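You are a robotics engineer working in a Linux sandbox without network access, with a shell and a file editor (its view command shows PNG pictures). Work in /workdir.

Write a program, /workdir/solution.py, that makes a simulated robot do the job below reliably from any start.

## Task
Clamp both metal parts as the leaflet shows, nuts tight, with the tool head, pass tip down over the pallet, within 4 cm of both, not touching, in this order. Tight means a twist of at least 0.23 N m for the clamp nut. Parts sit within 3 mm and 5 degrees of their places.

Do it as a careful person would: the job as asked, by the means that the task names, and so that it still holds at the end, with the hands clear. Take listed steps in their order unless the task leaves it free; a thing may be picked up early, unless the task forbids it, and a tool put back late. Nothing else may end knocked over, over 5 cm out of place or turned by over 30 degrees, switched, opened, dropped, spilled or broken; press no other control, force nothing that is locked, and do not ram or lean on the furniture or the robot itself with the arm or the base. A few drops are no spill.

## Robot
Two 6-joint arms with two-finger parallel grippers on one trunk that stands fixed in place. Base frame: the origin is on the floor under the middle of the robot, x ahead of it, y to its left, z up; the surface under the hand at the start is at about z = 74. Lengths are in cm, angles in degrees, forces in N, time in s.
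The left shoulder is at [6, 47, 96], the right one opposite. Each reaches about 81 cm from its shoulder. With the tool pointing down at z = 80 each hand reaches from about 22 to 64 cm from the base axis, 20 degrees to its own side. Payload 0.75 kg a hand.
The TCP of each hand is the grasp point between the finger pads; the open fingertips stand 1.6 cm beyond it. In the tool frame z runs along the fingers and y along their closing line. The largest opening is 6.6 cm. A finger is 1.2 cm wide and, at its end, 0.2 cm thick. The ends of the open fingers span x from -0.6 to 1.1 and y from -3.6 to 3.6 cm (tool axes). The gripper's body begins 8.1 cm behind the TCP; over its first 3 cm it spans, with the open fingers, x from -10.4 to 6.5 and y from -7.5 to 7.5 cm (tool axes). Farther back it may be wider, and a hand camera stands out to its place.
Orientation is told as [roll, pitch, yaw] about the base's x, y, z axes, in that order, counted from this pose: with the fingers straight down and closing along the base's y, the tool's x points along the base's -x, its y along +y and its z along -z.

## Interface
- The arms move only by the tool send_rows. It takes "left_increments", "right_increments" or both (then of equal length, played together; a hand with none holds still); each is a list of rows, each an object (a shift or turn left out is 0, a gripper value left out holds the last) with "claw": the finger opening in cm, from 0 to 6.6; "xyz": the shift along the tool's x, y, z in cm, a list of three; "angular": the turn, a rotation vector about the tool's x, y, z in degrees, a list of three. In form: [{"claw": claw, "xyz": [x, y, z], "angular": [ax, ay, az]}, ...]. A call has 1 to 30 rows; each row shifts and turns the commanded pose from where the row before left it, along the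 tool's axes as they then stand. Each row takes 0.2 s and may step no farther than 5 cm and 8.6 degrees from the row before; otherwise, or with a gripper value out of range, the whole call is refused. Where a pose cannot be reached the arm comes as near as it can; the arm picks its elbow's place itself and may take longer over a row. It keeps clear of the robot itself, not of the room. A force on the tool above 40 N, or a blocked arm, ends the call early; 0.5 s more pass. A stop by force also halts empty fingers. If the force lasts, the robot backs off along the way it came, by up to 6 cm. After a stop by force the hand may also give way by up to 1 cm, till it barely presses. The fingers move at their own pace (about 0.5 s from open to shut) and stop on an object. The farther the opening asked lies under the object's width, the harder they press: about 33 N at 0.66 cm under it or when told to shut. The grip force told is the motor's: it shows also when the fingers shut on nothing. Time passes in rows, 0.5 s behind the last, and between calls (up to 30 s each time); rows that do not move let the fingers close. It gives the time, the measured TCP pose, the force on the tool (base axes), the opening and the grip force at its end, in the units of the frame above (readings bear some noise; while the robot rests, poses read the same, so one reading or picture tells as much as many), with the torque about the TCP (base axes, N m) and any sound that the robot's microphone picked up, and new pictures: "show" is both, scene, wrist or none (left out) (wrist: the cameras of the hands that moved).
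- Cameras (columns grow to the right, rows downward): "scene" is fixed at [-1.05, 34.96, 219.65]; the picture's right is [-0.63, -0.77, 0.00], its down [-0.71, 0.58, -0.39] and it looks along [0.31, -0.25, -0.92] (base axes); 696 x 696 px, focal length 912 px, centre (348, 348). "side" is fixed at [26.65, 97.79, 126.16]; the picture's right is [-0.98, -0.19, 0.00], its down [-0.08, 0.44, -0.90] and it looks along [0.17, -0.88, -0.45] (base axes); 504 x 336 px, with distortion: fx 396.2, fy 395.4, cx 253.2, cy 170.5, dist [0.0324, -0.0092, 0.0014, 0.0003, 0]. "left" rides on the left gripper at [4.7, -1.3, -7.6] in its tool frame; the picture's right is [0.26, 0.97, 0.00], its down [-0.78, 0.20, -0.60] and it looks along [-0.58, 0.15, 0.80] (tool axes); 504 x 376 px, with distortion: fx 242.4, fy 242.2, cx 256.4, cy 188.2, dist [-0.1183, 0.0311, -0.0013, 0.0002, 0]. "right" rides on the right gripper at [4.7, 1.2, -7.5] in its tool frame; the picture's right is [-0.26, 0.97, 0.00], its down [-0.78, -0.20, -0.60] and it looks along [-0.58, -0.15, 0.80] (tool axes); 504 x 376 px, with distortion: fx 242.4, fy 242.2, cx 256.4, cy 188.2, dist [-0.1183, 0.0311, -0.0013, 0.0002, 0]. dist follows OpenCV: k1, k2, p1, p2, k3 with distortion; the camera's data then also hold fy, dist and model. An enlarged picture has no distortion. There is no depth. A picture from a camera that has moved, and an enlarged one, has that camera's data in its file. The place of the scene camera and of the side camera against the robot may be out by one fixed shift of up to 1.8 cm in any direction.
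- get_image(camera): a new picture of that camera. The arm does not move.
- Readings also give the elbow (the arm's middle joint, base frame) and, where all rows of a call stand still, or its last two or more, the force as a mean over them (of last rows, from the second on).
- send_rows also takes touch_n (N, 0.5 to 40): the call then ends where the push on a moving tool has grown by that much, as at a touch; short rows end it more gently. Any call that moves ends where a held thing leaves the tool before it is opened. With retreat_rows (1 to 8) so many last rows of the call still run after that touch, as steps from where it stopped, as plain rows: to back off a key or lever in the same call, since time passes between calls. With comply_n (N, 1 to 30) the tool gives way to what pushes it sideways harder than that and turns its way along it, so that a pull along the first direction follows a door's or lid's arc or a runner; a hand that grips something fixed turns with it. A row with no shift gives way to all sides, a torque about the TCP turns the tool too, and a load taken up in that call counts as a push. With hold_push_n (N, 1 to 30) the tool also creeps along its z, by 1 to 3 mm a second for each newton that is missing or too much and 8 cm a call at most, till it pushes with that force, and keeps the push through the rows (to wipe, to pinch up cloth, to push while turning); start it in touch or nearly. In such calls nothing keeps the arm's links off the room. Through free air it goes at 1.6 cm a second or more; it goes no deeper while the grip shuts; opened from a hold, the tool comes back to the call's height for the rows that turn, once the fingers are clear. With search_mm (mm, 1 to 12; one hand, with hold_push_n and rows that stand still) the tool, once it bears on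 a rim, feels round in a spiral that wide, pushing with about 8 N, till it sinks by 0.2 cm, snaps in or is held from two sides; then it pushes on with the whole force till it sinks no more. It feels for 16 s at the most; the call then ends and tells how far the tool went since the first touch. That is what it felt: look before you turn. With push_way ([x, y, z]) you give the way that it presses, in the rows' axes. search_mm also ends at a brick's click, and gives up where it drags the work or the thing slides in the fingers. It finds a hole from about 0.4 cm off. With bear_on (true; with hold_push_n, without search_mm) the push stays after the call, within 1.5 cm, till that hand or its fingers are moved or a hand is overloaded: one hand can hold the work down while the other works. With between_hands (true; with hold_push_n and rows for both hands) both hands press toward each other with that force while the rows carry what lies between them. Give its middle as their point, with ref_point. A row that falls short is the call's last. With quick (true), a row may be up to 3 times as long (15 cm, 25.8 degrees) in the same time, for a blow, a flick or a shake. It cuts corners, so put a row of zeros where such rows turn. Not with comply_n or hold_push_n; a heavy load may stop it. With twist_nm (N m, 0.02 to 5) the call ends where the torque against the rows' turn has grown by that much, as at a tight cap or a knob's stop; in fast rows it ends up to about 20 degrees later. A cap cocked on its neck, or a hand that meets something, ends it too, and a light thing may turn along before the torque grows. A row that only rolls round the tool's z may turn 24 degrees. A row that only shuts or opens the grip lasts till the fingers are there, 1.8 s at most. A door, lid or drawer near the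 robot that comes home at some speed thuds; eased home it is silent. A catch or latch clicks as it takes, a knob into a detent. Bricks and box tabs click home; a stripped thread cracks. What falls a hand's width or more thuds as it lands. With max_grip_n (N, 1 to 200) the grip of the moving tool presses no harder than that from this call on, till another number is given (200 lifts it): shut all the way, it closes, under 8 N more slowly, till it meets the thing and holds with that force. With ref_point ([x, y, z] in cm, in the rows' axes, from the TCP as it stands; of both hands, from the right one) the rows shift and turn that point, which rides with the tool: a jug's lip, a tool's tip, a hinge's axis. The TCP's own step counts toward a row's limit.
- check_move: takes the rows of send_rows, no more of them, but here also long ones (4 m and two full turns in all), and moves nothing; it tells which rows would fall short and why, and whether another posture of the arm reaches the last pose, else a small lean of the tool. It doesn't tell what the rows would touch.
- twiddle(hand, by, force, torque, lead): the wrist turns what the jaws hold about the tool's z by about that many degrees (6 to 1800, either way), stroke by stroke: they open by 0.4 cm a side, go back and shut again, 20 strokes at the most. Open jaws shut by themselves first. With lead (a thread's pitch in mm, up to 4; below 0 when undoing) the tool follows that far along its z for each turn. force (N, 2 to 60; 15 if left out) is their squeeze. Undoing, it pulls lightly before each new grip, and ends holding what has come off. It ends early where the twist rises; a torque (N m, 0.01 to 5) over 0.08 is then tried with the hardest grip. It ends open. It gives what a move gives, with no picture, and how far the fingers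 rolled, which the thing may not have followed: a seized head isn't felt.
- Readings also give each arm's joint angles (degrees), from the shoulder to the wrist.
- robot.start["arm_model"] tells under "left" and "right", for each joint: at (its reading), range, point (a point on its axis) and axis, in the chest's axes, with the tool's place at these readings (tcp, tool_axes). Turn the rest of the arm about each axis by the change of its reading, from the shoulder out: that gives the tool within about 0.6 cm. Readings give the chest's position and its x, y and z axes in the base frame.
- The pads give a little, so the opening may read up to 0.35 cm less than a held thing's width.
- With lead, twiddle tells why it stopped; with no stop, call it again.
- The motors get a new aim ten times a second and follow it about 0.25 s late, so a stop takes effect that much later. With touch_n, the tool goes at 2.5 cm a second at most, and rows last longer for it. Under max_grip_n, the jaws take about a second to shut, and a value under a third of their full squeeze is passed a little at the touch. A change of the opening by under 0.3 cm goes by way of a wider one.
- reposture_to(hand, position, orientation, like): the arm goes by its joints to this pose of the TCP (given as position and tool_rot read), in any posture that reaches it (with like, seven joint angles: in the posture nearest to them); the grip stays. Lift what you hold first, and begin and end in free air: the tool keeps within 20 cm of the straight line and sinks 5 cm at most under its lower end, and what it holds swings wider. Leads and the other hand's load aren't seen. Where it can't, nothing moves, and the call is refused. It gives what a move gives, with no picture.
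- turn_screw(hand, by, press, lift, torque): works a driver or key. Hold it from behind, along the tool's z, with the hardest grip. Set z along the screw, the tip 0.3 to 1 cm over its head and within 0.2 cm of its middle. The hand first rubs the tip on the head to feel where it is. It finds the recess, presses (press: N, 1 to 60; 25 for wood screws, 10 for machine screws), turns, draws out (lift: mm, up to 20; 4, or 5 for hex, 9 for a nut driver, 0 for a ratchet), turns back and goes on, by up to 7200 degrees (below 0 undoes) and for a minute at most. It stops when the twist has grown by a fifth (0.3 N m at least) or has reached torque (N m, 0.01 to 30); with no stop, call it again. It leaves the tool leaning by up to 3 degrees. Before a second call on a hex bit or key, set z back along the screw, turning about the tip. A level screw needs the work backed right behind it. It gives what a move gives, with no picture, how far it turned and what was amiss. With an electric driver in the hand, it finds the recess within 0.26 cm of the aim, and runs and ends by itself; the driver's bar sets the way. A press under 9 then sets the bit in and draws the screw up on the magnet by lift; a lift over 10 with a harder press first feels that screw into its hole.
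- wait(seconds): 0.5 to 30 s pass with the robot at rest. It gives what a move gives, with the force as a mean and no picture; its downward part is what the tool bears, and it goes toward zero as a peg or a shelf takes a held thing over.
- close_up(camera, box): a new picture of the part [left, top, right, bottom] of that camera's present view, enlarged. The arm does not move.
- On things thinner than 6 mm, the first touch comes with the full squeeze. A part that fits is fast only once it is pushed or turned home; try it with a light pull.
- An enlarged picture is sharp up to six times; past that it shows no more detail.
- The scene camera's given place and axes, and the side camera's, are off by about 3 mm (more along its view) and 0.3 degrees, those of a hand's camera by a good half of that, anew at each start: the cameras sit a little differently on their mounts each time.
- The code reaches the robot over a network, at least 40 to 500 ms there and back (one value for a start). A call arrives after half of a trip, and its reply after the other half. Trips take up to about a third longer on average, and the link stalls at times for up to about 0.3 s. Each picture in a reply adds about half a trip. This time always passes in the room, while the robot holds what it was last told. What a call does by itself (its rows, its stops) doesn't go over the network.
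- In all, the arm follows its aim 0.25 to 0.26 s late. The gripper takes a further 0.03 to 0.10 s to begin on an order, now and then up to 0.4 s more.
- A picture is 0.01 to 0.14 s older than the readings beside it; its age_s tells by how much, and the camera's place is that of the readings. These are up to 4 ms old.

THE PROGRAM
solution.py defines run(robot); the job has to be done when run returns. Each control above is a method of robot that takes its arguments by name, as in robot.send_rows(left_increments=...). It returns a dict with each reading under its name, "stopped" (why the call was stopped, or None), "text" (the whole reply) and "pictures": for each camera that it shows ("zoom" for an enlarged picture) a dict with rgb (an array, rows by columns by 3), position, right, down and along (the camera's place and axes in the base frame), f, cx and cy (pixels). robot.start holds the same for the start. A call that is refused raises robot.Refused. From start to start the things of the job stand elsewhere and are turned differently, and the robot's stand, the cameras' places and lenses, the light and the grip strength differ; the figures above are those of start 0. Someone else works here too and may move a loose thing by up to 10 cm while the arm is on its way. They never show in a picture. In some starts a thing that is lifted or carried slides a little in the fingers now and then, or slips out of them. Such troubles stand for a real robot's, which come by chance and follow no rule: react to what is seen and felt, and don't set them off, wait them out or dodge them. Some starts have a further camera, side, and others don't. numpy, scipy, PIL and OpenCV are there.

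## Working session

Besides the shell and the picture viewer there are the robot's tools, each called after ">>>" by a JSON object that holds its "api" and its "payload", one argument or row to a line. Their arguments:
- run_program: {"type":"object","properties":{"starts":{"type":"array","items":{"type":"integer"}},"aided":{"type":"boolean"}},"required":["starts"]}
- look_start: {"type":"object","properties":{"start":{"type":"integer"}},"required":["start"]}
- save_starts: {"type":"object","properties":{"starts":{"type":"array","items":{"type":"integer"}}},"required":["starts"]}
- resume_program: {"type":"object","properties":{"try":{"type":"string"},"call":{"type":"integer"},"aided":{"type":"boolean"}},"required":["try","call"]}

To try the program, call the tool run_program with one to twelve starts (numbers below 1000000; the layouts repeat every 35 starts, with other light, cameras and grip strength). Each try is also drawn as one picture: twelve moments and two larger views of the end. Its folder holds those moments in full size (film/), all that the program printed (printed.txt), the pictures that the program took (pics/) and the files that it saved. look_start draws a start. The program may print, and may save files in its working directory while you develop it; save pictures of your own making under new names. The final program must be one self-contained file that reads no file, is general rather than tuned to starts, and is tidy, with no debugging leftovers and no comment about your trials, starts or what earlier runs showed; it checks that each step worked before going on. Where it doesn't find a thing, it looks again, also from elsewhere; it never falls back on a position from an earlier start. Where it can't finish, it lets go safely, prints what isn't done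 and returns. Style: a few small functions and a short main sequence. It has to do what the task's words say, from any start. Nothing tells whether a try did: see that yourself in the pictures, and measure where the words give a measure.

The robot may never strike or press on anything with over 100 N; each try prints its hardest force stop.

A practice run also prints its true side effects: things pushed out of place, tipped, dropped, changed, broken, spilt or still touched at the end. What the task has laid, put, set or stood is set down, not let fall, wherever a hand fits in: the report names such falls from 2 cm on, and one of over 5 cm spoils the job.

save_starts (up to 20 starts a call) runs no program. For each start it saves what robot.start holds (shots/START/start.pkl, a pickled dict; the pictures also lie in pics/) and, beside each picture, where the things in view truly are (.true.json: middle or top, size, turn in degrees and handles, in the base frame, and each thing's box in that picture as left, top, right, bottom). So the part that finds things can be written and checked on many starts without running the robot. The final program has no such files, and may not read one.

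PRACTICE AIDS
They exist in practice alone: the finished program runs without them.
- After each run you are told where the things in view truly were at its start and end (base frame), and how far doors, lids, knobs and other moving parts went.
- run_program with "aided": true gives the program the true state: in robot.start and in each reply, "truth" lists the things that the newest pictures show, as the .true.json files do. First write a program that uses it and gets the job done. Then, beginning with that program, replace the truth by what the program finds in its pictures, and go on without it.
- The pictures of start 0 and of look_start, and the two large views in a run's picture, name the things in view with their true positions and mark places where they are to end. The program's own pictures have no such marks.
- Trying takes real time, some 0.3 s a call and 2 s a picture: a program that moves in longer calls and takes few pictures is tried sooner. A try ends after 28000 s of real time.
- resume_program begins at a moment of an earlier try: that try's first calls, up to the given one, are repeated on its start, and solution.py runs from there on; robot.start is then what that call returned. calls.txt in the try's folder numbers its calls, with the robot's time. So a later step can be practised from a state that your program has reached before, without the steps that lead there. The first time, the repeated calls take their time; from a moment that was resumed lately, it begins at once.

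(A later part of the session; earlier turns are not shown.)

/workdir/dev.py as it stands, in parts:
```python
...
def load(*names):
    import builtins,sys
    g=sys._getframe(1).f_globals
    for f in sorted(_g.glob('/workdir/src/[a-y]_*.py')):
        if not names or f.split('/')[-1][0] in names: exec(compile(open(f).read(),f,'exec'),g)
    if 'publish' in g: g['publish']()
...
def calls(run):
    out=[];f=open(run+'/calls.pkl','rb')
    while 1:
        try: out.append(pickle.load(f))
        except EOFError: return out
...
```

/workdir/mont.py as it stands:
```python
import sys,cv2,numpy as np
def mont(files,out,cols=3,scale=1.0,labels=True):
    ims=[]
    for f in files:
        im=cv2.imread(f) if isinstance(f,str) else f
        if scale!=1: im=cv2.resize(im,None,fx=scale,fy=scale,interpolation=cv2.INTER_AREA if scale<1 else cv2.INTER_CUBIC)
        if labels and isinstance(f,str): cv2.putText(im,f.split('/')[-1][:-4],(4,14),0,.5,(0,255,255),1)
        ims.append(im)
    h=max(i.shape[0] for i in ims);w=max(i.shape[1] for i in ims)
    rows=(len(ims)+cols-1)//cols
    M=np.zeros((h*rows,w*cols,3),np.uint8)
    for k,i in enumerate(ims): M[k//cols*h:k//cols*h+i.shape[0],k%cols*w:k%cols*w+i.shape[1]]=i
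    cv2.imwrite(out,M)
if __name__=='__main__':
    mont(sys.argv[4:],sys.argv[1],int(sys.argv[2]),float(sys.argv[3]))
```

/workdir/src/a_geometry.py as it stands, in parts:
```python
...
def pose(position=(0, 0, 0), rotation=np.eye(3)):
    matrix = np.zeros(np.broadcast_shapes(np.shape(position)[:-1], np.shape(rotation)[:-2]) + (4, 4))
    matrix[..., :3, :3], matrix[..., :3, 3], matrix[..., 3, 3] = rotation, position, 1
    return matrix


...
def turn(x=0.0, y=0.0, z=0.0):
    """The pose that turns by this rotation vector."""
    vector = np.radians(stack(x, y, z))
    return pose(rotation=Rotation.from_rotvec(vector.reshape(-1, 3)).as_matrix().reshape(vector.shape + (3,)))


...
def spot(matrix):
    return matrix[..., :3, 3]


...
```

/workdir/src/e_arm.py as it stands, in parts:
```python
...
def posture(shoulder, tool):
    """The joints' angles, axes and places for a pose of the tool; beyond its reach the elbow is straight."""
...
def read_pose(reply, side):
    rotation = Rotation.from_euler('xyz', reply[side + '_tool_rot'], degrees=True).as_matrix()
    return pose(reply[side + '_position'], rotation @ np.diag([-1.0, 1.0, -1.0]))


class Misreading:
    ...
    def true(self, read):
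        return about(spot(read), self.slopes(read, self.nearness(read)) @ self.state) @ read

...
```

```bash
cd /workdir; cat > /tmp/x.py <<'E'
from dev import *
load()
np.set_printoptions(precision=2,suppress=True,linewidth=200)
def show(s,rng):
    C=calls(f'runs/013_start{s}')
    for i in rng:
        n,kw,r=C[i]
        if n!='send_rows': continue
        side='left' if 'left_increments' in kw else 'right';R=read_pose(r,side);rows=kw[side+'_increments']
        print(s,i,len(rows),round(sum(x.get('angular',[0,0,0])[2] for x in rows)),kw.get('twist_nm',''),'q6',r[side+'_joint angles'][6],'M',R[:3,:3].T@r[side+'_wrist_torque'],'F',r[side+'_wrist_force'],'w',r[side+'_grip_width'],spot(R),r['time_s'],(r['stopped'] or '')[8:50])
show(9,range(868,894));show(9,range(710,719));show(17,range(635,641));print(calls('runs/013_start9')[873][2]['text'][-400:])
E
python3 - < /tmp/x.py
```

```text
9 868 14 -280  q6 -139.3 M [-0.14 -0.18  0.04] F [-1.3, -0.7, 0.8] w 4.37 [ 41.84 -18.83  82.68] 1158.0 
9 869 3 0  q6 -139.9 M [-0.11  0.17  0.03] F [-3.4, -2.5, 1.1] w 2.7 [ 41.83 -18.81  82.68] 1159.4 
9 870 13 280 0.24 q6 139.9 M [ 0.17  0.07 -0.  ] F [1.1, -0.5, 0.6] w 2.7 [ 41.85 -18.84  82.64] 1162.7 
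9 871 14 -280  q6 -139.3 M [-0.04 -0.01  0.01] F [-2.5, -1.3, -0.4] w 4.42 [ 41.86 -18.79  82.65] 1166.3 
9 872 3 0  q6 -139.7 M [0.48 0.27 0.06] F [-8.1, -7.6, -0.5] w 2.67 [ 41.85 -18.81  82.65] 1167.7 
9 873 13 280 0.24 q6 128.8 M [-0.58  0.26  0.29] F [-5.8, -1.9, 0.4] w 2.53 [ 41.91 -18.14  82.65] 1171.2 in row 13 (right hand): the torque grew by
9 874 9 -144  q6 -16.0 M [ 0.09 -0.17  0.01] F [-3.9, -3.1, -1.3] w 4.43 [ 41.88 -18.36  82.66] 1173.9 
9 875 3 0  q6 -16.5 M [ 0.01  0.37 -0.05] F [2.7, 0.5, -0.3] w 2.69 [ 42.08 -18.57  82.66] 1175.3 
9 876 16 30 0.3 q6 11.6 M [ 0.07  0.12 -0.4 ] F [5.4, 0.1, 1.7] w 2.66 [ 42.21 -18.7   82.65] 1181.2 
9 877 9 -155  q6 -141.2 M [-0.35 -0.28  0.01] F [6.5, 4.1, -0.4] w 4.45 [ 41.95 -18.44  82.6 ] 1183.8 
9 878 3 0  q6 -141.3 M [-0.36 -0.11 -0.03] F [-1.5, -3.6, 2.4] w 2.62 [ 41.9  -18.82  82.56] 1185.2 
9 879 13 280 0.24 q6 -48.0 M [-0.15  0.25  0.01] F [-4.4, -4.4, -0.6] w 0.0 [ 41.69 -20.79  82.43] 1187.5 in row 5 (right hand): the force on the to
9 880 5 48  q6 -1.0 M [-0.08  0.03 -0.03] F [1.7, 3.6, 1.0] w 4.43 [ 41.42 -20.31  82.41] 1189.5 
9 881 6 -1  q6 -1.0 M [-0.01 -0.43 -0.01] F [-1.8, -2.3, -9.5] w 6.59 [ 41.41 -20.2   86.19] 1191.4 
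9 884 2 -6  q6 -5.5 M [ 0.05  0.44 -0.01] F [3.4, 2.8, 6.1] w 4.4 [ 41.81 -18.59  85.98] 1193.0 
9 886 4 0  q6 -6.4 M [ 0.02  0.44 -0.01] F [2.6, 2.3, 5.7] w 4.4 [ 42.01 -18.68  84.54] 1194.8 
9 888 3 0  q6 -6.5 M [-0.02  0.41 -0.05] F [3.9, 2.8, 6.7] w 4.4 [ 42.04 -18.74  83.5 ] 1196.3 
9 889 2 0  q6 -6.4 M [-0.04  0.46 -0.05] F [1.0, 1.0, 4.5] w 4.4 [ 41.95 -18.81  82.99] 1197.3 
9 890 2 0  q6 -6.5 M [0.02 0.42 0.01] F [-1.6, 0.6, 5.8] w 4.4 [ 41.96 -18.79  82.8 ] 1198.3 
9 891 8 -133  q6 -139.8 M [-0.21 -0.19  0.02] F [3.0, 2.6, 3.0] w 4.4 [ 41.98 -18.84  82.67] 1200.7 
9 892 3 0  q6 -140.1 M [-0.45 -0.19 -0.02] F [3.5, 3.3, 5.7] w 2.69 [ 41.97 -18.83  82.66] 1202.1 
9 893 13 280 0.24 q6 -22.9 M [ 0.18 -0.29 -0.06] F [-1.1, 0.1, 5.5] w 0.0 [ 40.79 -20.43  82.47] 1204.9 in row 6 (right hand): the force on the to
9 710 14 -280  q6 139.6 M [-0.21 -0.26  0.03] F [5.9, -5.5, 1.7] w 4.37 [42.53  9.21 82.94] 904.3 
9 711 3 0  q6 139.6 M [-0.24 -0.12 -0.03] F [1.1, -0.9, 2.2] w 2.7 [42.51  9.19 82.93] 905.7 
9 712 13 280 0.24 q6 -138.9 M [ 0.17 -0.24 -0.29] F [14.9, -15.8, 2.6] w 2.69 [42.71  9.22 82.91] 909.3 
9 713 14 -280  q6 139.4 M [-0.13 -0.11 -0.01] F [2.5, -1.1, 0.5] w 4.38 [42.59  9.35 82.91] 913.4 
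9 714 3 0  q6 139.7 M [-0.1   0.1  -0.01] F [-1.3, 0.8, 0.9] w 2.66 [42.52  9.33 82.91] 914.8 
9 715 13 280 0.24 q6 135.1 M [0.2  0.28 0.1 ] F [-0.9, 1.7, 0.1] w 2.7 [42.53  9.29 82.91] 915.8 in row 2 (left hand): the torque grew by t
9 716 8 120  q6 16.0 M [-0.05  0.14 -0.05] F [0.2, -0.2, 1.4] w 4.38 [42.49  9.33 82.91] 918.2 
9 717 3 0  q6 15.8 M [ 0.17 -0.32  0.01] F [-7.9, 7.4, -0.1] w 2.66 [42.45  9.26 82.89] 919.7 
9 718 17 30 0.3 q6 6.0 M [ 0.08 -0.32  0.07] F [-9.1, 8.3, 0.5] w 2.67 [42.31  9.4  82.93] 922.9 in row 7 (left hand): the torque grew by t
17 635 14 -280  q6 139.4 M [ 0.13 -0.05  0.07] F [-6.1, 5.2, -1.3] w 4.38 [47.49 15.31 82.33] 772.5 
17 636 3 0  q6 139.6 M [-0.45 -0.26  0.06] F [7.8, -5.2, 1.0] w 2.65 [47.53 15.31 82.33] 773.9 
17 637 13 280 0.24 q6 -132.4 M [ 0.23 -0.37  0.37] F [9.9, -5.6, 2.2] w 2.65 [47.34 14.9  82.31] 777.7 in row 13 (left hand): the torque grew by 
17 638 9 -147  q6 16.4 M [0.07 0.01 0.01] F [-1.4, 1.8, 0.4] w 4.44 [47.3  14.9  82.31] 780.9 
17 639 3 0  q6 16.5 M [ 0.    0.27 -0.02] F [4.5, -1.6, 1.1] w 2.62 [47.36 15.03 82.28] 782.4 
17 640 16 30 0.3 q6 12.9 M [0.1  0.2  0.14] F [5.8, -3.8, 1.7] w 2.63 [47.37 15.03 82.28] 784.0 in row 3 (left hand): the torque grew by t
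8, 31.3, 0.0, 90.8, 5.5, 58.1, 128.8]
right_elbow: [22.6, -34.62, 118.5]
right joints allow a turn about the tool's z of: [40.0, -300.0]
chest position: [-0.01, 0.01, 96.01]
chest axes: [[1.0, 0.0, -0.0001], [0.0, 1.0, -0.0001], [0.0001, 0.0001, 1.0]]
stops so far: 1, the hardest at 55 N
stopped in row 13 (right hand): the torque grew by the amount asked; the commanded pose is now the measured one
```

```bash
cd /workdir; ls runs/013_start0 | head -20; ls runs/013_start0/film | head -30; ls runs/013_start0/pics | head -4; python3 -c "
import json;d=json.load(open('shots/0/pics/000_scene.true.json'))
for o in (d if isinstance(d,list) else d.get('things',d)): print(str(o)[:420])" | grep -E "strap|pallet"; for s in 0 1 3 5 9 15 17; do grep -E "(LOWERED|SEATED) (long|short)" runs/013_start$s/log.txt | cut -c1-120; echo; done
```

```text
calls.pkl
calls.txt
dbg
film
film.png
log.txt
pics
printed.txt
solution.py
state
00_0s.png
01_38s.png
02_91s.png
03_138s.png
04_194s.png
05_273s.png
06_418s.png
07_577s.png
08_713s.png
09_833s.png
10_1029s.png
11_1157s.png
000_left.json
000_left.png
000_right.json
000_right.png
{'name': 'pallet', 'centre': [43.5, 5.0, 77.8], 'size': [38.4, 13.0, 7.6], 'yaw': -90.0, 'tilt': 0, 'foot_top_z': [74.0, 81.6], 'box': [206, 299, 436, 498]}
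{'name': 'long strap', 'centre': [33.6, 6.2, 74.6], 'size': [7.0, 2.4, 1.2], 'yaw': -80.0, 'tilt': 0, 'foot_top_z': [74.0, 75.2], 'box': [337, 427, 374, 466]}
{'name': 'long strap', 'centre': [47.1, -44.3, 74.6], 'size': [7.0, 2.4, 1.2], 'yaw': 80.0, 'tilt': 0, 'foot_top_z': [74.0, 75.2]}
{'name': 'short strap', 'centre': [31.4, -46.0, 74.6], 'size': [5.8, 2.4, 1.2], 'yaw': 124.0, 'tilt': 0, 'foot_top_z': [74.0, 75.2], 'box': [580, 261, 600, 293]}
[438 472s] LOWERED long strap [ 0.08 -0.22 -0.03] [-2.33  0.69 -0.39] [-8.1, 5.5, 11.8]
[443 477s] SEATED long strap 0.76 [ 0.18  0.09 -0.12] [ 0.81 -2.67 -0.11]
[481 518s] LOWERED short strap [-0.00  0.12  0.24] [-0.92  0.93  1.07] [-7.4, -8.5, 7.6]
[486 522s] SEATED short strap 0.66 [-0.27  0.02 -0.10] [-3.23 -2.08  1.07]
[523 563s] LOWERED long strap [ 0.06  0.20 -0.10] [2.09 0.13 1.01] [-24.3, -20.6, 14.7]
[528 567s] SEATED long strap 0.73 [ 0.24 -0.07 -0.11] [1.32 0.35 0.88]

[405 452s] LOWERED long strap [ 0.15  0.29 -0.04] [-0.81 -0.21 -0.02] [-13.2, -20.4, 11.7]
[410 457s] SEATED long strap 0.63 [-0.04 -0.04 -0.03] [ 1.62  1.41 -0.12]
[449 499s] LOWERED short strap [-0.01  0.18  0.08] [-4.66  0.28  0.60] [-0.7, -2.4, 11.8]
[454 505s] SEATED short strap 0.63 [-0.34 -0.04  0.01] [-0.48 -1.69  0.49]
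[493 548s] LOWERED long strap [-0.04  0.13 -0.04] [-2.29  1.62  0.04] [-3.8, -9.1, 15.7]
[498 553s] SEATED long strap 0.76 [ 0.16  0.09 -0.08] [1.74 0.59 0.10]

[643 798s] LOWERED long strap [ 0.04 -0.01 -0.04] [-4.65  0.57 -0.28] [-15.2, 16.0, 8.9]
[648 803s] SEATED long strap 0.75 [-0.06  0.00 -0.08] [ 0.33 -2.68 -0.17]
[685 849s] LOWERED short strap [0.03 0.18 0.10] [-0.50  0.20  0.11] [-4.2, -4.9, 14.1]
[690 853s] SEATED short strap 0.69 [-0.31  0.06 -0.05] [-0.44  1.35 -0.07]
[729 897s] LOWERED long strap [ 0.03  0.15 -0.02] [1.79 0.88 0.09] [-6.4, -3.1, 16.1]
[734 901s] SEATED long strap 0.73 [ 0.14 -0.06 -0.06] [ 1.03 -1.30  0.20]

[485 566s] LOWERED long strap [ 0.10 -0.07 -0.08] [-1.58  0.57 -0.27] [-19.6, 14.4, 19.5]
[490 571s] SEATED long strap 0.77 [ 0.18  0.06 -0.08] [-1.26 -1.34 -0.44]
[525 616s] LOWERED short strap [ 0.11  0.13 -0.05] [ 2.30 -0.44  0.38] [-19.1, -19.6, 7.7]
[530 620s] SEATED short strap 0.66 [-0.27  0.08  0.01] [-0.29 -1.09  0.69]
[565 665s] LOWERED long strap [0.11 0.21 0.02] [1.51 0.28 0.11] [-8.9, -6.2, 13.9]
[570 669s] SEATED long strap 0.78 [ 0.33 -0.06 -0.05] [ 0.59 -1.14 -0.10]

[532 649s] LOWERED long strap [ 0.05 -0.40 -0.01] [-0.15 -0.83 -0.07] [-17.8, 11.8, 12.9]
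[537 654s] SEATED long strap 0.75 [ 0.27  0.07 -0.10] [-0.68 -2.59 -0.03]
[577 704s] LOWERED short strap [ 0.12  0.18 -0.04] [2.11 0.23 0.69] [-1.7, -3.2, 12.4]
[582 709s] SEATED short strap 0.64 [-0.35  0.10 -0.14] [-0.14  1.03  0.65]
[638 778s] LOWERED long strap [ 0.03  0.07 -0.06] [-4.66  1.58  1.33] [-4.2, -7.7, 16.0]
[643 782s] SEATED long strap 0.78 [ 0.09  0.09 -0.09] [0.77 0.13 1.12]

[448 570s] LOWERED long strap [ 0.14  0.00 -0.11] [-0.63  0.58 -0.23] [-2.2, 1.6, 19.1]
[453 574s] SEATED long strap 0.77 [ 0.02  0.08 -0.05] [-0.39 -1.53 -0.42]
[489 624s] LOWERED short strap [-0.00  0.04 -0.00] [0.65 0.59 0.77] [3.3, 3.1, 8.7]
[494 629s] SEATED short strap 0.67 [-0.08  0.08 -0.08] [0.27 2.04 0.90]
[530 673s] LOWERED long strap [ 0.11  0.28 -0.14] [ 0.49 -1.18 -0.35] [-8.7, -6.5, 15.2]
[535 678s] SEATED long strap 0.62 [-0.21 -0.06 -0.16] [-2.25  0.85 -0.25]

[452 526s] LOWERED long strap [ 0.08 -0.16 -0.06] [-0.88  0.26 -0.44] [-6.9, 4.6, 12.1]
[457 531s] SEATED long strap 0.69 [ 0.08  0.06 -0.21] [ 1.08 -3.38 -0.51]
[494 577s] LOWERED short strap [0.12 0.04 0.27] [-0.42 -0.12  0.57] [-7.7, -6.4, 10.4]
[499 582s] SEATED short strap 0.72 [-0.16  0.05  0.00] [ 0.20 -0.62  0.26]
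[534 622s] LOWERED long strap [ 0.11 -0.04  0.59] [-9.73 -0.26 -0.46] [-20.8, -16.2, 7.7]
[563 650s] LOWERED long strap [-0.01  0.11 -0.08] [ 1.18  1.14 -0.05] [-16.0, -12.8, 13.9]
[568 654s] SEATED long strap 0.67 [ 0.12 -0.01 -0.06] [-1.09 -1.56 -0.09]
```

View /workdir/start0/pics/000_scene.png

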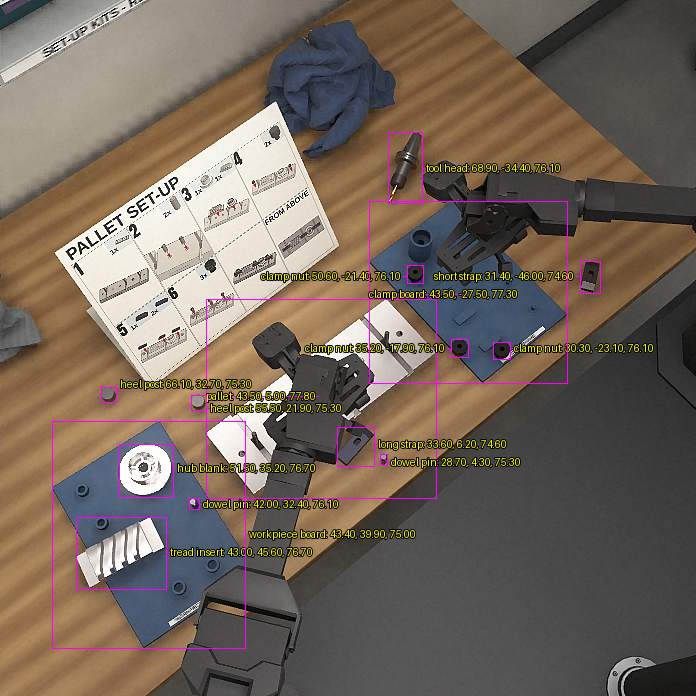

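```bash
cd /workdir; for s in 1 9; do awk '/PLAN short strap/{f=1} /SEATED short/{print; f=0} f' runs/013_start$s/log.txt | grep -E "low|lined|held|LOWERED|SEATED" | tail -22 | cut -c1-130; echo; done;  awk '/\[5[01][0-9] /' runs/013_start9/log.txt | grep -E "low|lined"; awk '/\[5[23][0-9] /' runs/013_start9/log.txt | grep -E "low|lined|held|LOWERED|SEATED"
```

```text
[429 481s] lined [0.07 0.06 4.80] [-0.12 -0.02  0.19]
[431 483s] held short strap 0.66 0.66 135 [-0.00 -0.00  0.01] [-0.08  0.09 -0.01] #186
[433 483s] lined [-0.01  0.09  4.01] [ 0.46 -0.10 -0.02]
[433 483s]   low [-0.01  0.09  4.01] -0.03
[434 485s]   low [ 0.04 -0.17  3.52] -0.07
[435 486s]   low [0.02 0.01 3.49] -0.10
[436 487s]   low [ 0.01 -0.00  3.25] -0.14
[437 488s]   low [-0.04 -0.00  3.14] -0.05
[438 489s]   low [-0.05 -0.06  3.00] 0.02
[439 490s]   low [0.10 0.04 2.89] 0.10
[440 491s]   low [-0.05 -0.12  2.62] 0.04
[441 492s]   low [-0.02 -0.16  2.08] -0.11
[442 493s]   low [0.03 0.16 1.82] 0.08
[443 494s]   low [0.00 0.00 1.40] 0.11
[444 495s]   low [-0.01  0.00  1.02] 0.18
[445 496s]   low [-0.02 -0.03  0.55] 0.16
[446 497s]   low [-0.02 -0.01  0.30] 0.37
[447 498s]   low [0.04 0.10 0.18] 0.70
[448 499s]   low [ 0.07  0.18 -0.02] 0.93
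[449 499s] held short strap 0.66 0.66 133 [ 0.02  0.02 -0.10] [ 0.37 -5.54 -0.48] #189
[449 499s] LOWERED short strap [-0.01  0.18  0.08] [-4.66  0.28  0.60] [-0.7, -2.4, 11.8]
[454 505s] SEATED short strap 0.63 [-0.34 -0.04  0.01] [-0.48 -1.69  0.49]

[558 685s]   low [-0.09  0.13  4.14] -0.00
[559 687s]   low [-0.07 -0.20  3.62] -0.08
[560 688s]   low [ 0.00 -0.13  3.57] -0.13
[561 689s]   low [-0.10 -0.08  3.41] -0.27
[562 690s]   low [-0.01 -0.04  3.34] -0.34
[563 691s]   low [0.03 0.21 3.26] -0.22
[564 692s]   low [ 0.14 -0.01  3.18] -0.11
[565 693s]   low [ 0.00 -0.04  3.04] -0.06
[566 694s]   low [-0.03  0.03  2.89] 0.00
[567 695s]   low [0.11 0.03 2.79] 0.10
[568 696s]   low [-0.00  0.05  2.64] 0.15
[569 697s]   low [-0.03 -0.13  2.15] 0.01
[570 698s]   low [-0.07 -0.10  1.55] -0.14
[571 699s]   low [-0.08 -0.11  1.10] -0.14
[572 700s]   low [0.12 0.31 0.72] -0.06
[573 701s]   low [ 0.01 -0.01  0.29] -0.06
[574 702s]   low [-0.06 -0.05  0.04] 0.13
[575 703s]   low [ 0.12  0.12 -0.00] 0.54
[576 704s]   low [ 0.13  0.13 -0.01] 0.97
[577 704s] held short strap 0.63 0.63 140 [0.09 0.00 0.06] [ 0.05 -2.42 -0.57] #227
[577 704s] LOWERED short strap [ 0.12  0.18 -0.04] [2.11 0.23 0.69] [-1.7, -3.2, 12.4]
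[582 709s] SEATED short strap 0.64 [-0.35  0.10 -0.14] [-0.14  1.03  0.65]

[512 630s] lined [ 0.03 -0.11  5.16] [-0.24 -0.17  0.12]
[515 632s] lined [0.03 0.08 4.03] [-0.61  0.03 -0.17]
[515 632s]   low [0.03 0.08 4.03] -0.00
[516 633s]   low [-0.09  0.03  3.64] 0.06
[517 634s]   low [-0.09  0.05  3.48] -0.09
[518 635s]   low [-0.04 -0.02  3.33] -0.23
[519 636s]   low [-0.07  0.03  3.10] -0.26
[520 637s]   low [-0.04 -0.03  3.07] -0.09
[521 638s]   low [-0.03 -0.01  2.88] -0.08
[522 640s]   low [-0.03  0.01  2.64] -0.12
[523 640s]   low [-0.02 -0.11  2.36] -0.04
[524 642s]   low [-0.04 -0.13  2.01] 0.06
[525 643s]   low [-0.05  0.07  1.44] -0.06
[526 644s]   low [-0.07  0.04  0.99] -0.06
[527 645s]   low [-0.05  0.14  0.32] -0.27
[528 646s]   low [-0.03  0.03  0.10] -0.03
[529 647s]   low [-0.04 -0.33  0.03] 0.34
[530 648s]   low [-0.04 -0.33  0.01] 0.76
[531 649s]   low [-0.03 -0.32 -0.00] 1.18
[532 649s] held long strap 0.66 0.63 157 [-0.09 -0.00  0.02] [-0.15 -0.51 -0.12] #213
[532 649s] LOWERED long strap [ 0.05 -0.40 -0.01] [-0.15 -0.83 -0.07] [-17.8, 11.8, 12.9]
[537 654s] SEATED long strap 0.75 [ 0.27  0.07 -0.10] [-0.68 -2.59 -0.03]
```

```bash
cd /workdir; cat > /tmp/x.py <<'E'
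from dev import *
load()
np.set_printoptions(precision=2,suppress=True,linewidth=200,floatmode='fixed',sign=' ')
for s,rng in ((9,range(558,578)),(1,range(434,449))):
    C=calls(f'runs/013_start{s}');aim={k:read_pose(C[0][2],k) for k in('left','right')};last={}
    for i,(n,kw,r) in enumerate(C):
        if n=='send_rows':
            side='left' if 'left_increments' in kw else 'right';S=np.array([6,47*(1 if side=='left' else -1),96.])
            a0=aim[side]
            for row in kw[side+'_increments']: aim[side]=aim[side]@pose(row.get('xyz',(0,0,0)))@turn(*row.get('angular',(0,0,0)))
            R=read_pose(r,side)
            if r['stopped'] or 'out of reach' in r['text']: aim[side]=R
            q=posture(S,R)[0];qa=posture(S,aim[side])[0];qq=np.array(r[side+'_joint angles'])[[0,1,3,4,5,6]]
            if i in rng: print(i,'dcmd',qa-posture(S,a0)[0],'dq',q-last[side][0],'dq*',qq-last[side][1],'lag',qa-q,r['time_s'])
            last[side]=q,qq
    print(q)
E
python3 - < /tmp/x.py
```

```text
559 dcmd [ 0.00  0.46  0.01 -0.57 -0.22  0.32] dq [-0.05  0.54  0.02 -0.30 -0.00  0.03] dq* [-0.10  0.50  0.10 -0.30  0.00  0.00] lag [-0.16 -0.08  0.46 -0.16 -0.11  0.17] 686.8
560 dcmd [ 0.00  0.02  0.00  0.42 -0.50 -0.04] dq [-0.01  0.02  0.07  0.01 -0.38  0.06] dq* [ 0.00  0.00  0.00  0.00 -0.30  0.10] lag [-0.15 -0.08  0.39  0.25 -0.24  0.07] 687.8
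561 dcmd [ 0.00  0.01  0.00  0.27 -0.24 -0.27] dq [ 0.00  0.16  0.02  0.30 -0.03 -0.02] dq* [ 0.00  0.20  0.00  0.30  0.00  0.00] lag [-0.15 -0.23  0.37  0.22 -0.44 -0.18] 688.9
562 dcmd [ 0.00  0.00  0.00 -0.03 -0.32 -0.10] dq [-0.01  0.18 -0.21 -0.07 -0.05  0.02] dq* [ 0.00  0.20 -0.30  0.00  0.00  0.00] lag [-0.15 -0.41  0.58  0.27 -0.72 -0.30] 689.9
563 dcmd [ 0.00  0.21  0.01  0.06 -0.24 -0.14] dq [ 0.01  0.12 -0.03  0.40 -0.57 -0.17] dq* [ 0.00  0.10  0.00  0.30 -0.60 -0.20] lag [-0.16 -0.32  0.62 -0.08 -0.39 -0.27] 690.9
564 dcmd [ 0.00  0.19  0.00 -0.52  0.61  0.24] dq [-0.02  0.11 -0.10 -0.61  0.26  0.03] dq* [ 0.00  0.10  0.00 -0.50  0.20  0.10] lag [-0.14 -0.24  0.72  0.01 -0.05 -0.06] 692.0
565 dcmd [ 0.00  0.22  0.01  0.45  0.09  0.00] dq [-0.01  0.15  0.03  0.22  0.17  0.01] dq* [ 0.00  0.20  0.00  0.20  0.20  0.00] lag [-0.13 -0.18  0.70  0.25 -0.14 -0.07] 693.0
566 dcmd [ 0.00  0.21  0.01  0.10 -0.52 -0.21] dq [-0.03  0.18 -0.04  0.30 -0.12 -0.16] dq* [ 0.00  0.20  0.00  0.30 -0.20 -0.20] lag [-0.10 -0.14  0.75  0.04 -0.53 -0.12] 694.0
567 dcmd [ 0.00  0.20  0.01 -0.29 -0.15  0.04] dq [ 0.00  0.05  0.09 -0.28 -0.43  0.09] dq* [ 0.00  0.00  0.00 -0.30 -0.40  0.00] lag [-0.11  0.01  0.67  0.04 -0.25 -0.17] 695.1
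568 dcmd [ 0.00  0.22  0.01  0.30  0.41 -0.02] dq [ 0.01  0.16  0.02  0.22  0.03  0.02] dq* [ 0.00  0.20  0.10  0.20  0.00  0.00] lag [-0.12  0.07  0.65  0.12  0.13 -0.21] 696.1
569 dcmd [ 0.00  0.37  0.01 -0.26 -0.47 -0.05] dq [-0.03  0.48  0.09 -0.22 -0.06 -0.08] dq* [ 0.00  0.50  0.00 -0.30  0.00  0.00] lag [-0.09 -0.04  0.57  0.08 -0.27 -0.18] 697.1
570 dcmd [ 0.00  0.48  0.01  0.38 -0.64 -0.10] dq [-0.01  0.70 -0.12  0.16 -0.31 -0.02] dq* [ 0.00  0.70  0.00  0.20 -0.40  0.00] lag [-0.08 -0.26  0.70  0.29 -0.61 -0.27] 698.2
571 dcmd [ 0.00  0.47  0.01  0.08 -0.68 -0.14] dq [-0.01  0.46  0.03  0.02 -0.36  0.04] dq* [-0.10  0.40 -0.10  0.10 -0.20  0.00] lag [-0.07 -0.25  0.68  0.35 -0.93 -0.45] 699.2
572 dcmd [ 0.00  0.47  0.01  0.09 -0.72 -0.23] dq [ 0.11  0.50 -0.20  0.21 -1.25 -0.46] dq* [ 0.10  0.50 -0.10  0.20 -1.30 -0.50] lag [-0.18 -0.28  0.89  0.23 -0.41 -0.22] 700.2
573 dcmd [ 0.00  0.45  0.01 -0.54  0.73  0.65] dq [-0.05  0.49 -0.06 -0.33  0.51  0.49] dq* [ 0.00  0.50  0.00 -0.40  0.40  0.60] lag [-0.13 -0.32  0.96  0.03 -0.20 -0.06] 701.3
574 dcmd [ 0.00  0.47  0.01  0.23 -0.69 -0.33] dq [ 0.02  0.30 -0.06 -0.00  0.05  0.02] dq* [ 0.00  0.30 -0.10  0.00  0.00  0.00] lag [-0.15 -0.14  1.04  0.25 -0.93 -0.40] 702.3
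575 dcmd [ 0.00  0.47  0.01  0.01 -0.59 -0.16] dq [ 0.02  0.04 -0.01 -0.05 -0.67  0.00] dq* [ 0.00  0.00 -0.10  0.00 -0.60  0.00] lag [-0.17  0.28  1.06  0.31 -0.85 -0.57] 703.4
576 dcmd [ 0.00  0.47  0.01 -0.00  0.36 -0.08] dq [-0.03 -0.00  0.03  0.08 -0.08 -0.17] dq* [ 0.00  0.00  0.00  0.00  0.00 -0.20] lag [-0.15  0.75  1.04  0.23 -0.41 -0.48] 704.4
[-19.61 -23.42 125.25   6.19  78.90 -11.26]
434 dcmd [-0.00  0.48  0.01 -0.34 -0.19  0.03] dq [ 0.04  0.35  0.36 -0.27 -0.39 -0.13] dq* [ 0.00  0.40  0.20 -0.30 -0.20 -0.10] lag [ 0.03  0.05  0.57 -1.17 -0.13  1.36] 484.9
435 dcmd [-0.00  0.11  0.00  1.04 -0.21 -0.46] dq [ 0.07  0.13  0.01  0.66 -0.37 -0.07] dq* [ 0.10  0.10  0.00  0.50 -0.50  0.00] lag [-0.04  0.03  0.57 -0.78  0.03  0.97] 485.9
436 dcmd [-0.00  0.24  0.01  0.11 -0.09 -0.31] dq [ 0.01  0.28  0.01  0.10 -0.16 -0.08] dq* [ 0.00  0.30  0.10  0.30 -0.10 -0.20] lag [-0.05 -0.02  0.56 -0.77  0.09  0.74] 486.9
437 dcmd [-0.00  0.24  0.01  0.16 -0.15 -0.44] dq [-0.01  0.14  0.01  0.24  0.01 -0.16] dq* [ 0.00  0.10  0.00  0.20  0.00 -0.10] lag [-0.04  0.09  0.55 -0.85 -0.07  0.47] 488.0
438 dcmd [-0.00  0.24  0.01  0.07 -0.25 -0.45] dq [ 0.02  0.11  0.02 -0.22 -0.03 -0.01] dq* [ 0.00  0.20  0.00 -0.20 -0.10 -0.10] lag [-0.06  0.22  0.54 -0.56 -0.29  0.03] 489.0
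439 dcmd [-0.00  0.28  0.01  0.32 -0.38 -0.49] dq [ 0.01  0.14  0.17  0.47 -0.86 -0.74] dq* [ 0.00  0.10  0.10  0.50 -0.70 -0.80] lag [-0.08  0.36  0.38 -0.71  0.19  0.28] 490.0
440 dcmd [-0.00  0.22  0.00  0.13  0.45 -0.04] dq [-0.14  0.21  0.16  0.43  0.33 -0.85] dq* [-0.20  0.30  0.20  0.40  0.30 -0.90] lag [ 0.07  0.37  0.22 -1.01  0.30  1.09] 491.1
441 dcmd [-0.01  0.54  0.01  0.77 -0.94 -0.41] dq [-0.01  0.65 -0.00  0.22 -0.44 -0.03] dq* [ 0.10  0.50  0.00  0.10 -0.40  0.20] lag [ 0.07  0.26  0.23 -0.46 -0.19  0.71] 492.1
442 dcmd [-0.01  0.66  0.01  1.11 -0.72 -1.08] dq [ 0.07  0.46  0.14  1.74 -1.14 -1.14] dq* [ 0.00  0.50  0.20  1.70 -1.20 -1.20] lag [-0.01  0.46  0.11 -1.08  0.23  0.77] 493.1
443 dcmd [-0.00  0.44  0.01 -0.62 -0.05 -0.13] dq [-0.01  0.41  0.02 -0.41 -0.05 -0.32] dq* [ 0.00  0.40  0.00 -0.30 -0.10 -0.40] lag [-0.00  0.49  0.10 -1.29  0.24  0.97] 494.1
444 dcmd [-0.01  0.56  0.01  0.55 -0.39 -0.35] dq [ 0.01  0.44  0.08  0.45 -0.44 -0.53] dq* [ 0.00  0.50  0.00  0.40 -0.30 -0.40] lag [-0.02  0.60  0.03 -1.18  0.28  1.14] 495.1
445 dcmd [-0.01  0.56  0.01  0.39 -0.43 -0.35] dq [-0.04  0.59 -0.01  0.47 -0.27 -0.52] dq* [ 0.00  0.60  0.00  0.50 -0.40 -0.60] lag [ 0.02  0.57  0.05 -1.26  0.13  1.31] 496.2
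446 dcmd [-0.01  0.58  0.01  0.57 -0.53 -0.60] dq [-0.01  0.31  0.06  0.50 -0.34 -0.55] dq* [-0.10  0.30  0.00  0.50 -0.30 -0.60] lag [ 0.02  0.84  0.01 -1.19 -0.07  1.26] 497.2
447 dcmd [-0.01  0.57  0.01  0.47 -0.50 -0.50] dq [-0.02  0.24 -0.04  0.64 -0.36 -0.45] dq* [ 0.00  0.20  0.00  0.80 -0.40 -0.50] lag [ 0.04  1.17  0.06 -1.36 -0.21  1.20] 498.2
448 dcmd [-0.00  0.50  0.01 -0.02 -0.17 -0.24] dq [-0.04  0.33  0.00  0.85 -0.36 -0.86] dq* [ 0.00  0.40  0.00  0.70 -0.30 -0.80] lag [ 0.07  1.34  0.07 -2.22 -0.02  1.83] 499.3
[-14.04 -22.51 124.71   1.91  79.63  -0.98]
```

```bash
cd /workdir; w(){ awk -v a=$2 -v b=$3 '{n=substr($1,2)+0} n>=a && n<=b' runs/013_start$1/log.txt | grep -v "  low" | cut -c1-${4:-135}; echo; }; w 0 486 499; w 1 497 590; w 9 184 197; w 7 206 236
```

```text
[486 522s] thing short strap 0.66 159 [-0.01  0.25 -0.10] [-2.09  3.23  1.07] #213
[486 522s] thing short strap 0.56 163 [ 0.05  0.35 -0.58] [4.17 3.17 0.90] #214
[486 522s] thing short strap 0.49 159 [ 0.16 -0.23 -0.36] [3.80 3.05 1.00] #215
[486 522s] SEATED short strap 0.66 [-0.27  0.02 -0.10] [-3.23 -2.08  1.07]
[486 522s] SAVED
[486 522s] PLAN long strap [ 47.66 -43.43  74.84] 0.51 0.61 right 8.47 None
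[488 528s] thing long strap 0.59 170 [ 0.49 -0.34 -0.72] [ 6.13 -3.15  1.15] #216
[488 528s] rival 0.55 long strap 0.62 [ 0.20 -0.45 -0.21] 1.00
[490 532s] thing long strap 0.67 186 [-0.18 -0.09  0.12] [-1.44  5.50 -0.29] #217
[494 536s] settled [-0.01  0.00  0.31] [-0.35 -0.50  0.04]
[495 537s] STOP right stopped in row 1 (right hand): the force on the tool passed its limit at 40 N (the readings are from after the [ 
[495 537s] gripped 2.46 2.40 33.10
[497 539s] held long strap 0.74 0.72 157 [ 0.19 -0.02 -0.24] [-1.52  0.93  0.06] #218
[499 543s] held long strap 0.66 0.66 157 [ 0.04  0.00 -0.03] [-0.09  0.08  0.11] #219

[497 553s] pallet right 0.84 124 [-0.01  0.03  0.02] [ 0.01  0.37 -0.01] #204
[498 553s] thing long strap 0.76 160 [-0.10  0.16 -0.08] [-0.55  1.75  0.10] #205
[498 553s] thing long strap 0.61 161 [-0.09  0.12 -1.33] [-7.57  1.66  0.09] #206
[498 553s] thing long strap 0.46 120 [0.01 0.29 0.43] [-0.73  1.69  0.01] #207
[498 553s] SEATED long strap 0.76 [ 0.16  0.09 -0.08] [1.74 0.59 0.10]
[498 553s] SAVED
[498 553s] PLAN clamp nut [ 44.78 -45.64  75.28] 0.66 2.40 right 30.07 None
[500 558s] thing clamp nut 0.73 86 [-0.10  0.14  0.16] [-0.30  1.74 -0.03] #208
[502 560s] thing clamp nut 0.60 80 [ 0.04 -0.03 -0.41] [ 0.36 -0.31 -0.28] #209
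[506 565s] settled [-0.09  0.07 -0.26] [-0.29 -0.03  0.06]
[507 566s] gripped 2.67 2.80 32.20
[509 568s] held clamp nut 0.61 0.49 94 [ 0.14 -0.09 -0.05] [0.90 6.34 0.42] #210
[509 568s] TROUBLE the clamp nut lies badly in the hand
[511 572s] held clamp nut 0.60 0.60 94 [-0.01 -0.01  0.03] [0.43 0.57 0.17] #211
[513 574s] held clamp nut 0.70 0.67 73 [-0.14  0.02 -0.01] [-1.04 -9.39 -0.54] #212
[524 586s] down [-0.03  0.00 -0.94] [-2.11 -8.16 -0.19]
[528 591s] thing clamp nut 0.66 103 [-0.22  0.16  0.11] [2.44 6.26 0.48] #213
[528 591s] PLAN clamp nut [ 36.71 -54.84  75.30] 0.66 2.30 right 28.26 None
[530 592s] thing clamp nut 0.65 87 [ 0.00 -0.06  0.07] [-0.71  0.32 -0.07] #214
[532 594s] thing clamp nut 0.52 75 [-0.00 -0.01  0.08] [-0.53  0.13 -0.33] #215
[536 600s] settled [-0.11 -0.02 -0.07] [-0.10  0.07  0.05]
[537 601s] gripped 2.64 2.80 32.30
[539 603s] held clamp nut 0.61 0.45 66 [ 0.15  0.02 -0.09] [0.35 2.61 0.15] #216
[542 611s] held clamp nut 0.61 0.61 66 [-0.03 -0.01  0.07] [-0.07  0.80 -0.03] #217
[543 611s] pallet right 0.81 151 [-0.02 -0.09 -0.16] [ 0.25 -0.25 -0.13] #218
[545 613s] held clamp nut 0.65 0.65 88 [-0.12 -0.09  0.34] [0.97 4.57 0.42] #219
[546 613s] pallet right 0.98 62 [0.02 0.02 0.04] [-0.13  0.16  0.04] #220
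[546 613s] lined [0.10 0.30 2.45] [ 4.83  0.77 -0.14]
[546 613s] TROUBLE the clamp nut has slid too far in the hand
[549 621s] held clamp nut 0.61 0.61 90 [-0.04 -0.00  0.03] [0.22 0.85 0.09] #221
[551 623s] held clamp nut 0.63 0.61 69 [ 0.00  0.01 -0.01] [-0.71 -1.82 -0.27] #222
[566 639s] STOP right stopped in row 2 (right hand): the force on the tool passed its limit at 47 N (the readings are from after the [ 
[566 639s] down [-0.26  0.10 -1.74] [-0.30 -1.01 -0.08]
[570 643s] thing clamp nut 0.62 106 [ 0.10 -0.00 -0.11] [ 0.79  2.36 -0.03] #223
[570 643s] PLAN clamp nut [ 36.58 -54.81  75.28] 0.66 2.32 right 29.81 None
[572 645s] thing clamp nut 0.64 105 [-0.14  0.07  0.06] [ 1.22  3.10 -0.22] #224
[574 647s] thing clamp nut 0.44 105 [-0.01  0.09 -0.22] [ 1.47  0.51 -0.87] #225
[578 652s] settled [ 0.03 -0.11 -0.16] [-0.71 -0.00  0.25]
[579 654s] gripped 2.64 2.80 31.40
[581 656s] held clamp nut 0.56 0.51 80 [ 0.08 -0.01 -0.14] [-0.38  2.20 -0.17] #226
[584 663s] held clamp nut 0.57 0.54 84 [-0.04  0.02 -0.20] [-0.78 -5.96 -0.36] #227
[587 674s] held clamp nut 0.57 0.46 89 [-0.01 -0.08  0.35] [ 0.04  8.52 -0.00] #228
[587 674s] TROUBLE the clamp nut lies badly in the hand
[589 681s] held clamp nut 0.53 0.56 79 [ 0.05  0.06 -0.14] [ 0.55 -3.00  0.24] #229

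[184 203s] thing dowel pin 0.82 75 [-0.00 -0.01  0.08] [-0.42  0.08 -0.01] #103
[184 203s] thing dowel pin 0.82 77 [-0.06  0.05 -0.55] [0.74 0.70 0.00] #104
[184 203s] thing dowel pin 0.34 84 [ 0.07 -0.07 -0.79] [-1.43 -0.41 -0.05] #105
[184 203s] SEATED dowel pin 0.82 [ 0.00 -0.00  0.08] [-0.07 -0.42 -0.01]
[184 203s] SAVED
[184 203s] PLAN dowel pin [26.82 26.02 74.70] 0.39 8.46 left 1.42 [30.35  9.87 74.60]
[187 210s] thing dowel pin 0.55 109 [ 0.00 -0.05 -0.08] [-0.17 -5.60 -0.55] #106
[187 210s] rival 0.35 dowel pin 0.36 [-0.08 -0.05  0.03] -0.01
[189 212s] thing dowel pin 0.38 108 [ 0.24  0.11 -0.60] [-0.13 -4.17  0.24] #107
[193 218s] settled [ 0.09 -0.10  0.36] [-0.42 -0.34  0.28]
[194 218s] STOP left stopped in row 1 (left hand): the force on the tool passed its limit at 55 N (the readings are from after the  [28
[194 218s] gripped 2.48 1.20 0.10
[195 220s] TROUBLE the fingers missed the dowel pin

[209 288s] pallet left 0.77 161 [ 0.04  0.04 -0.01] [-0.06  0.17 -0.00] #104
[210 288s] thing dowel pin 0.79 73 [ 0.07 -0.05 -0.07] [-0.75 -1.26  0.01] #105
[210 288s] thing dowel pin 0.79 73 [ 0.06 -0.04 -0.76] [-0.72 -1.20  0.02] #106
[210 288s] thing dowel pin 0.25 108 [-0.25  0.24  0.22] [1.06 0.07 0.00] #107
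[210 288s] SEATED dowel pin 0.79 [ 0.03  0.04 -0.07] [ 1.26 -0.75  0.01]
[210 288s] SAVED
[210 288s] PLAN tread insert [39.31 36.71 76.75] 0.75 0.79 left 15.70 None
[213 295s] thing tread insert 0.78 149 [-0.16 -0.54  0.11] [0.10 0.03 0.20] #108
[215 298s] thing tread insert 0.85 133 [ 0.03 -0.02  0.02] [-1.08  0.00 -0.12] #109
[219 304s] settled [-0.14  0.06 -0.05] [-0.02  0.60  0.11]
[220 306s] gripped 5.40 5.40 32.10
[222 308s] held tread insert 0.71 0.71 116 [-0.02  0.02  0.03] [-0.67  0.53 -0.15] #110
[225 317s] held tread insert 0.58 0.58 112 [ 0.04  0.10 -0.49] [ 0.77 -2.29  1.57] #111
[226 317s] pallet left 0.97 29 [-0.11  0.19 -0.19] [-0.27 -0.06 -0.10] #112
[228 320s] held tread insert 0.43 0.31 106 [-0.07 -0.07 -1.11] [ 0.86 -2.52  2.05] #113
[229 320s] pallet left 0.97 26 [-0.19  0.17 -0.26] [-0.23 -0.01 -0.11] #114
[230 320s] pallet left 0.96 26 [-0.19  0.17 -0.27] [-0.21  0.05 -0.08] #115
[230 320s] UNSEEN
[230 320s] lined [0.05 0.64 3.84] [ 2.40 -1.41 -1.70]
[230 320s] TROUBLE the tread insert has slid too far in the hand
[231 324s] STOP left stopped in row 5 (left hand): the force on the tool passed its limit at 40 N (the readings are from after the  [42
[234 330s] held tread insert 0.55 0.41 88 [ 0.04 -0.08  0.25] [  3.16 -36.80   0.46] #116
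[234 330s] FAILED the tread insert lies badly in the hand
[236 336s] cpu 34.19
```

```bash
cd /workdir; d=runs/013_start7/dbg; e=runs/013_start1/dbg; python3 mont.py view/a.png 4 0.8 $d/110.jpg $d/111.jpg $d/113.jpg $d/114.jpg $e/210.jpg $e/212.jpg $e/219.jpg $e/228.jpg runs/013_start0/dbg/217.jpg runs/013_start9/dbg/107.jpg $e/209.jpg $d/116.jpg; sed -n '/^def fit(/,/^def best_shifts/p' src/d_view.py
```

```text
def fit(shape, place, views, spread, pivot=None, reaches=REACHES):
    """Move the shape till its edges lie on those in the views.

    spread tells how far it may be off: three shifts and three turns about the pivot, in base axes.
    """
    pivot = place[:3, 3] if pivot is None else pivot
    prior = np.diag(1 / np.asarray(spread, float) ** 2)
    motion, information = np.zeros(6), np.zeros((6, 6))
    for reach in reaches:
        moved = about(pivot, motion) @ place
        rows = [edge_rows(shape, moved, view, pivot + motion[:3], reach) for view in views]
        slopes, offsets, clear = (np.concatenate(part) for part in zip(*rows))
        if len(offsets) < 6:
            return Fit(place, 0.0, len(offsets), information)
        step = np.zeros(6)
        trust = min(1.0, 60 / len(offsets)) / (0.25 * reach) ** 2
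        for _ in range(4):
            weights = trust * clear / (1 + ((offsets - slopes @ step) / (0.5 * reach)) ** 2) ** 2
            information = (slopes.T * weights) @ slopes
            step = np.linalg.solve(information + prior, slopes.T @ (weights * offsets) - prior @ motion)
        motion += step
    support = np.mean(clear * np.exp(-((offsets - slopes @ step) / 1.2) ** 2))
    return Fit(about(pivot, motion) @ place, support, len(offsets), information)


def edge_rows(shape, place, view, pivot, reach):
    """For each edge point: how a motion shifts it along its normal, how far off its edge is, and how clear."""
    points, pixels, normals = view.edges(shape, place)
    if not len(points):
        return np.zeros((0, 6)), np.zeros(0), np.zeros(0)
    points = apply(place, points)
    depth = (points - view.eye) @ view.camera[:3, 2]
    slant = -(normals * (pixels - view.centre)).sum(1) / view.f
    pull = np.c_[normals, slant] @ view.camera[:3, :3].T * (view.f / depth)[:, None]
    return (np.c_[pull, np.radians(np.cross(points - pivot, pull))], *view.nearest_edges(pixels, normals, reach))


def edge_scores(view, spots, normals, stride):
    """How well edges with these normals lie on the picture's, for each column of spots, to within stride pixels."""
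    smooth = cv2.GaussianBlur(view.tones, (0, 0), 0.7 * stride)
    gx, gy = (view.sample(cv2.Sobel(smooth, cv2.CV_32F, *order, scale=stride / 8), spots) for order in ((1, 0), (0, 1)))
    across = ((gx * normals[:, None, :1] + gy * normals[:, None, 1:]) ** 2).sum(2)
    total = (gx ** 2 + gy ** 2).sum(2)
    return ((2 * across - total) / (total + (1.5 * FAINT) ** 2)).mean(0)


def some_edges(shape, place, view):
    edges = view.edges(shape, place)
    return [part[::max(1, len(part) // 200)] for part in edges]


def best_shifts(shape, place, view, reach, count=1):
```

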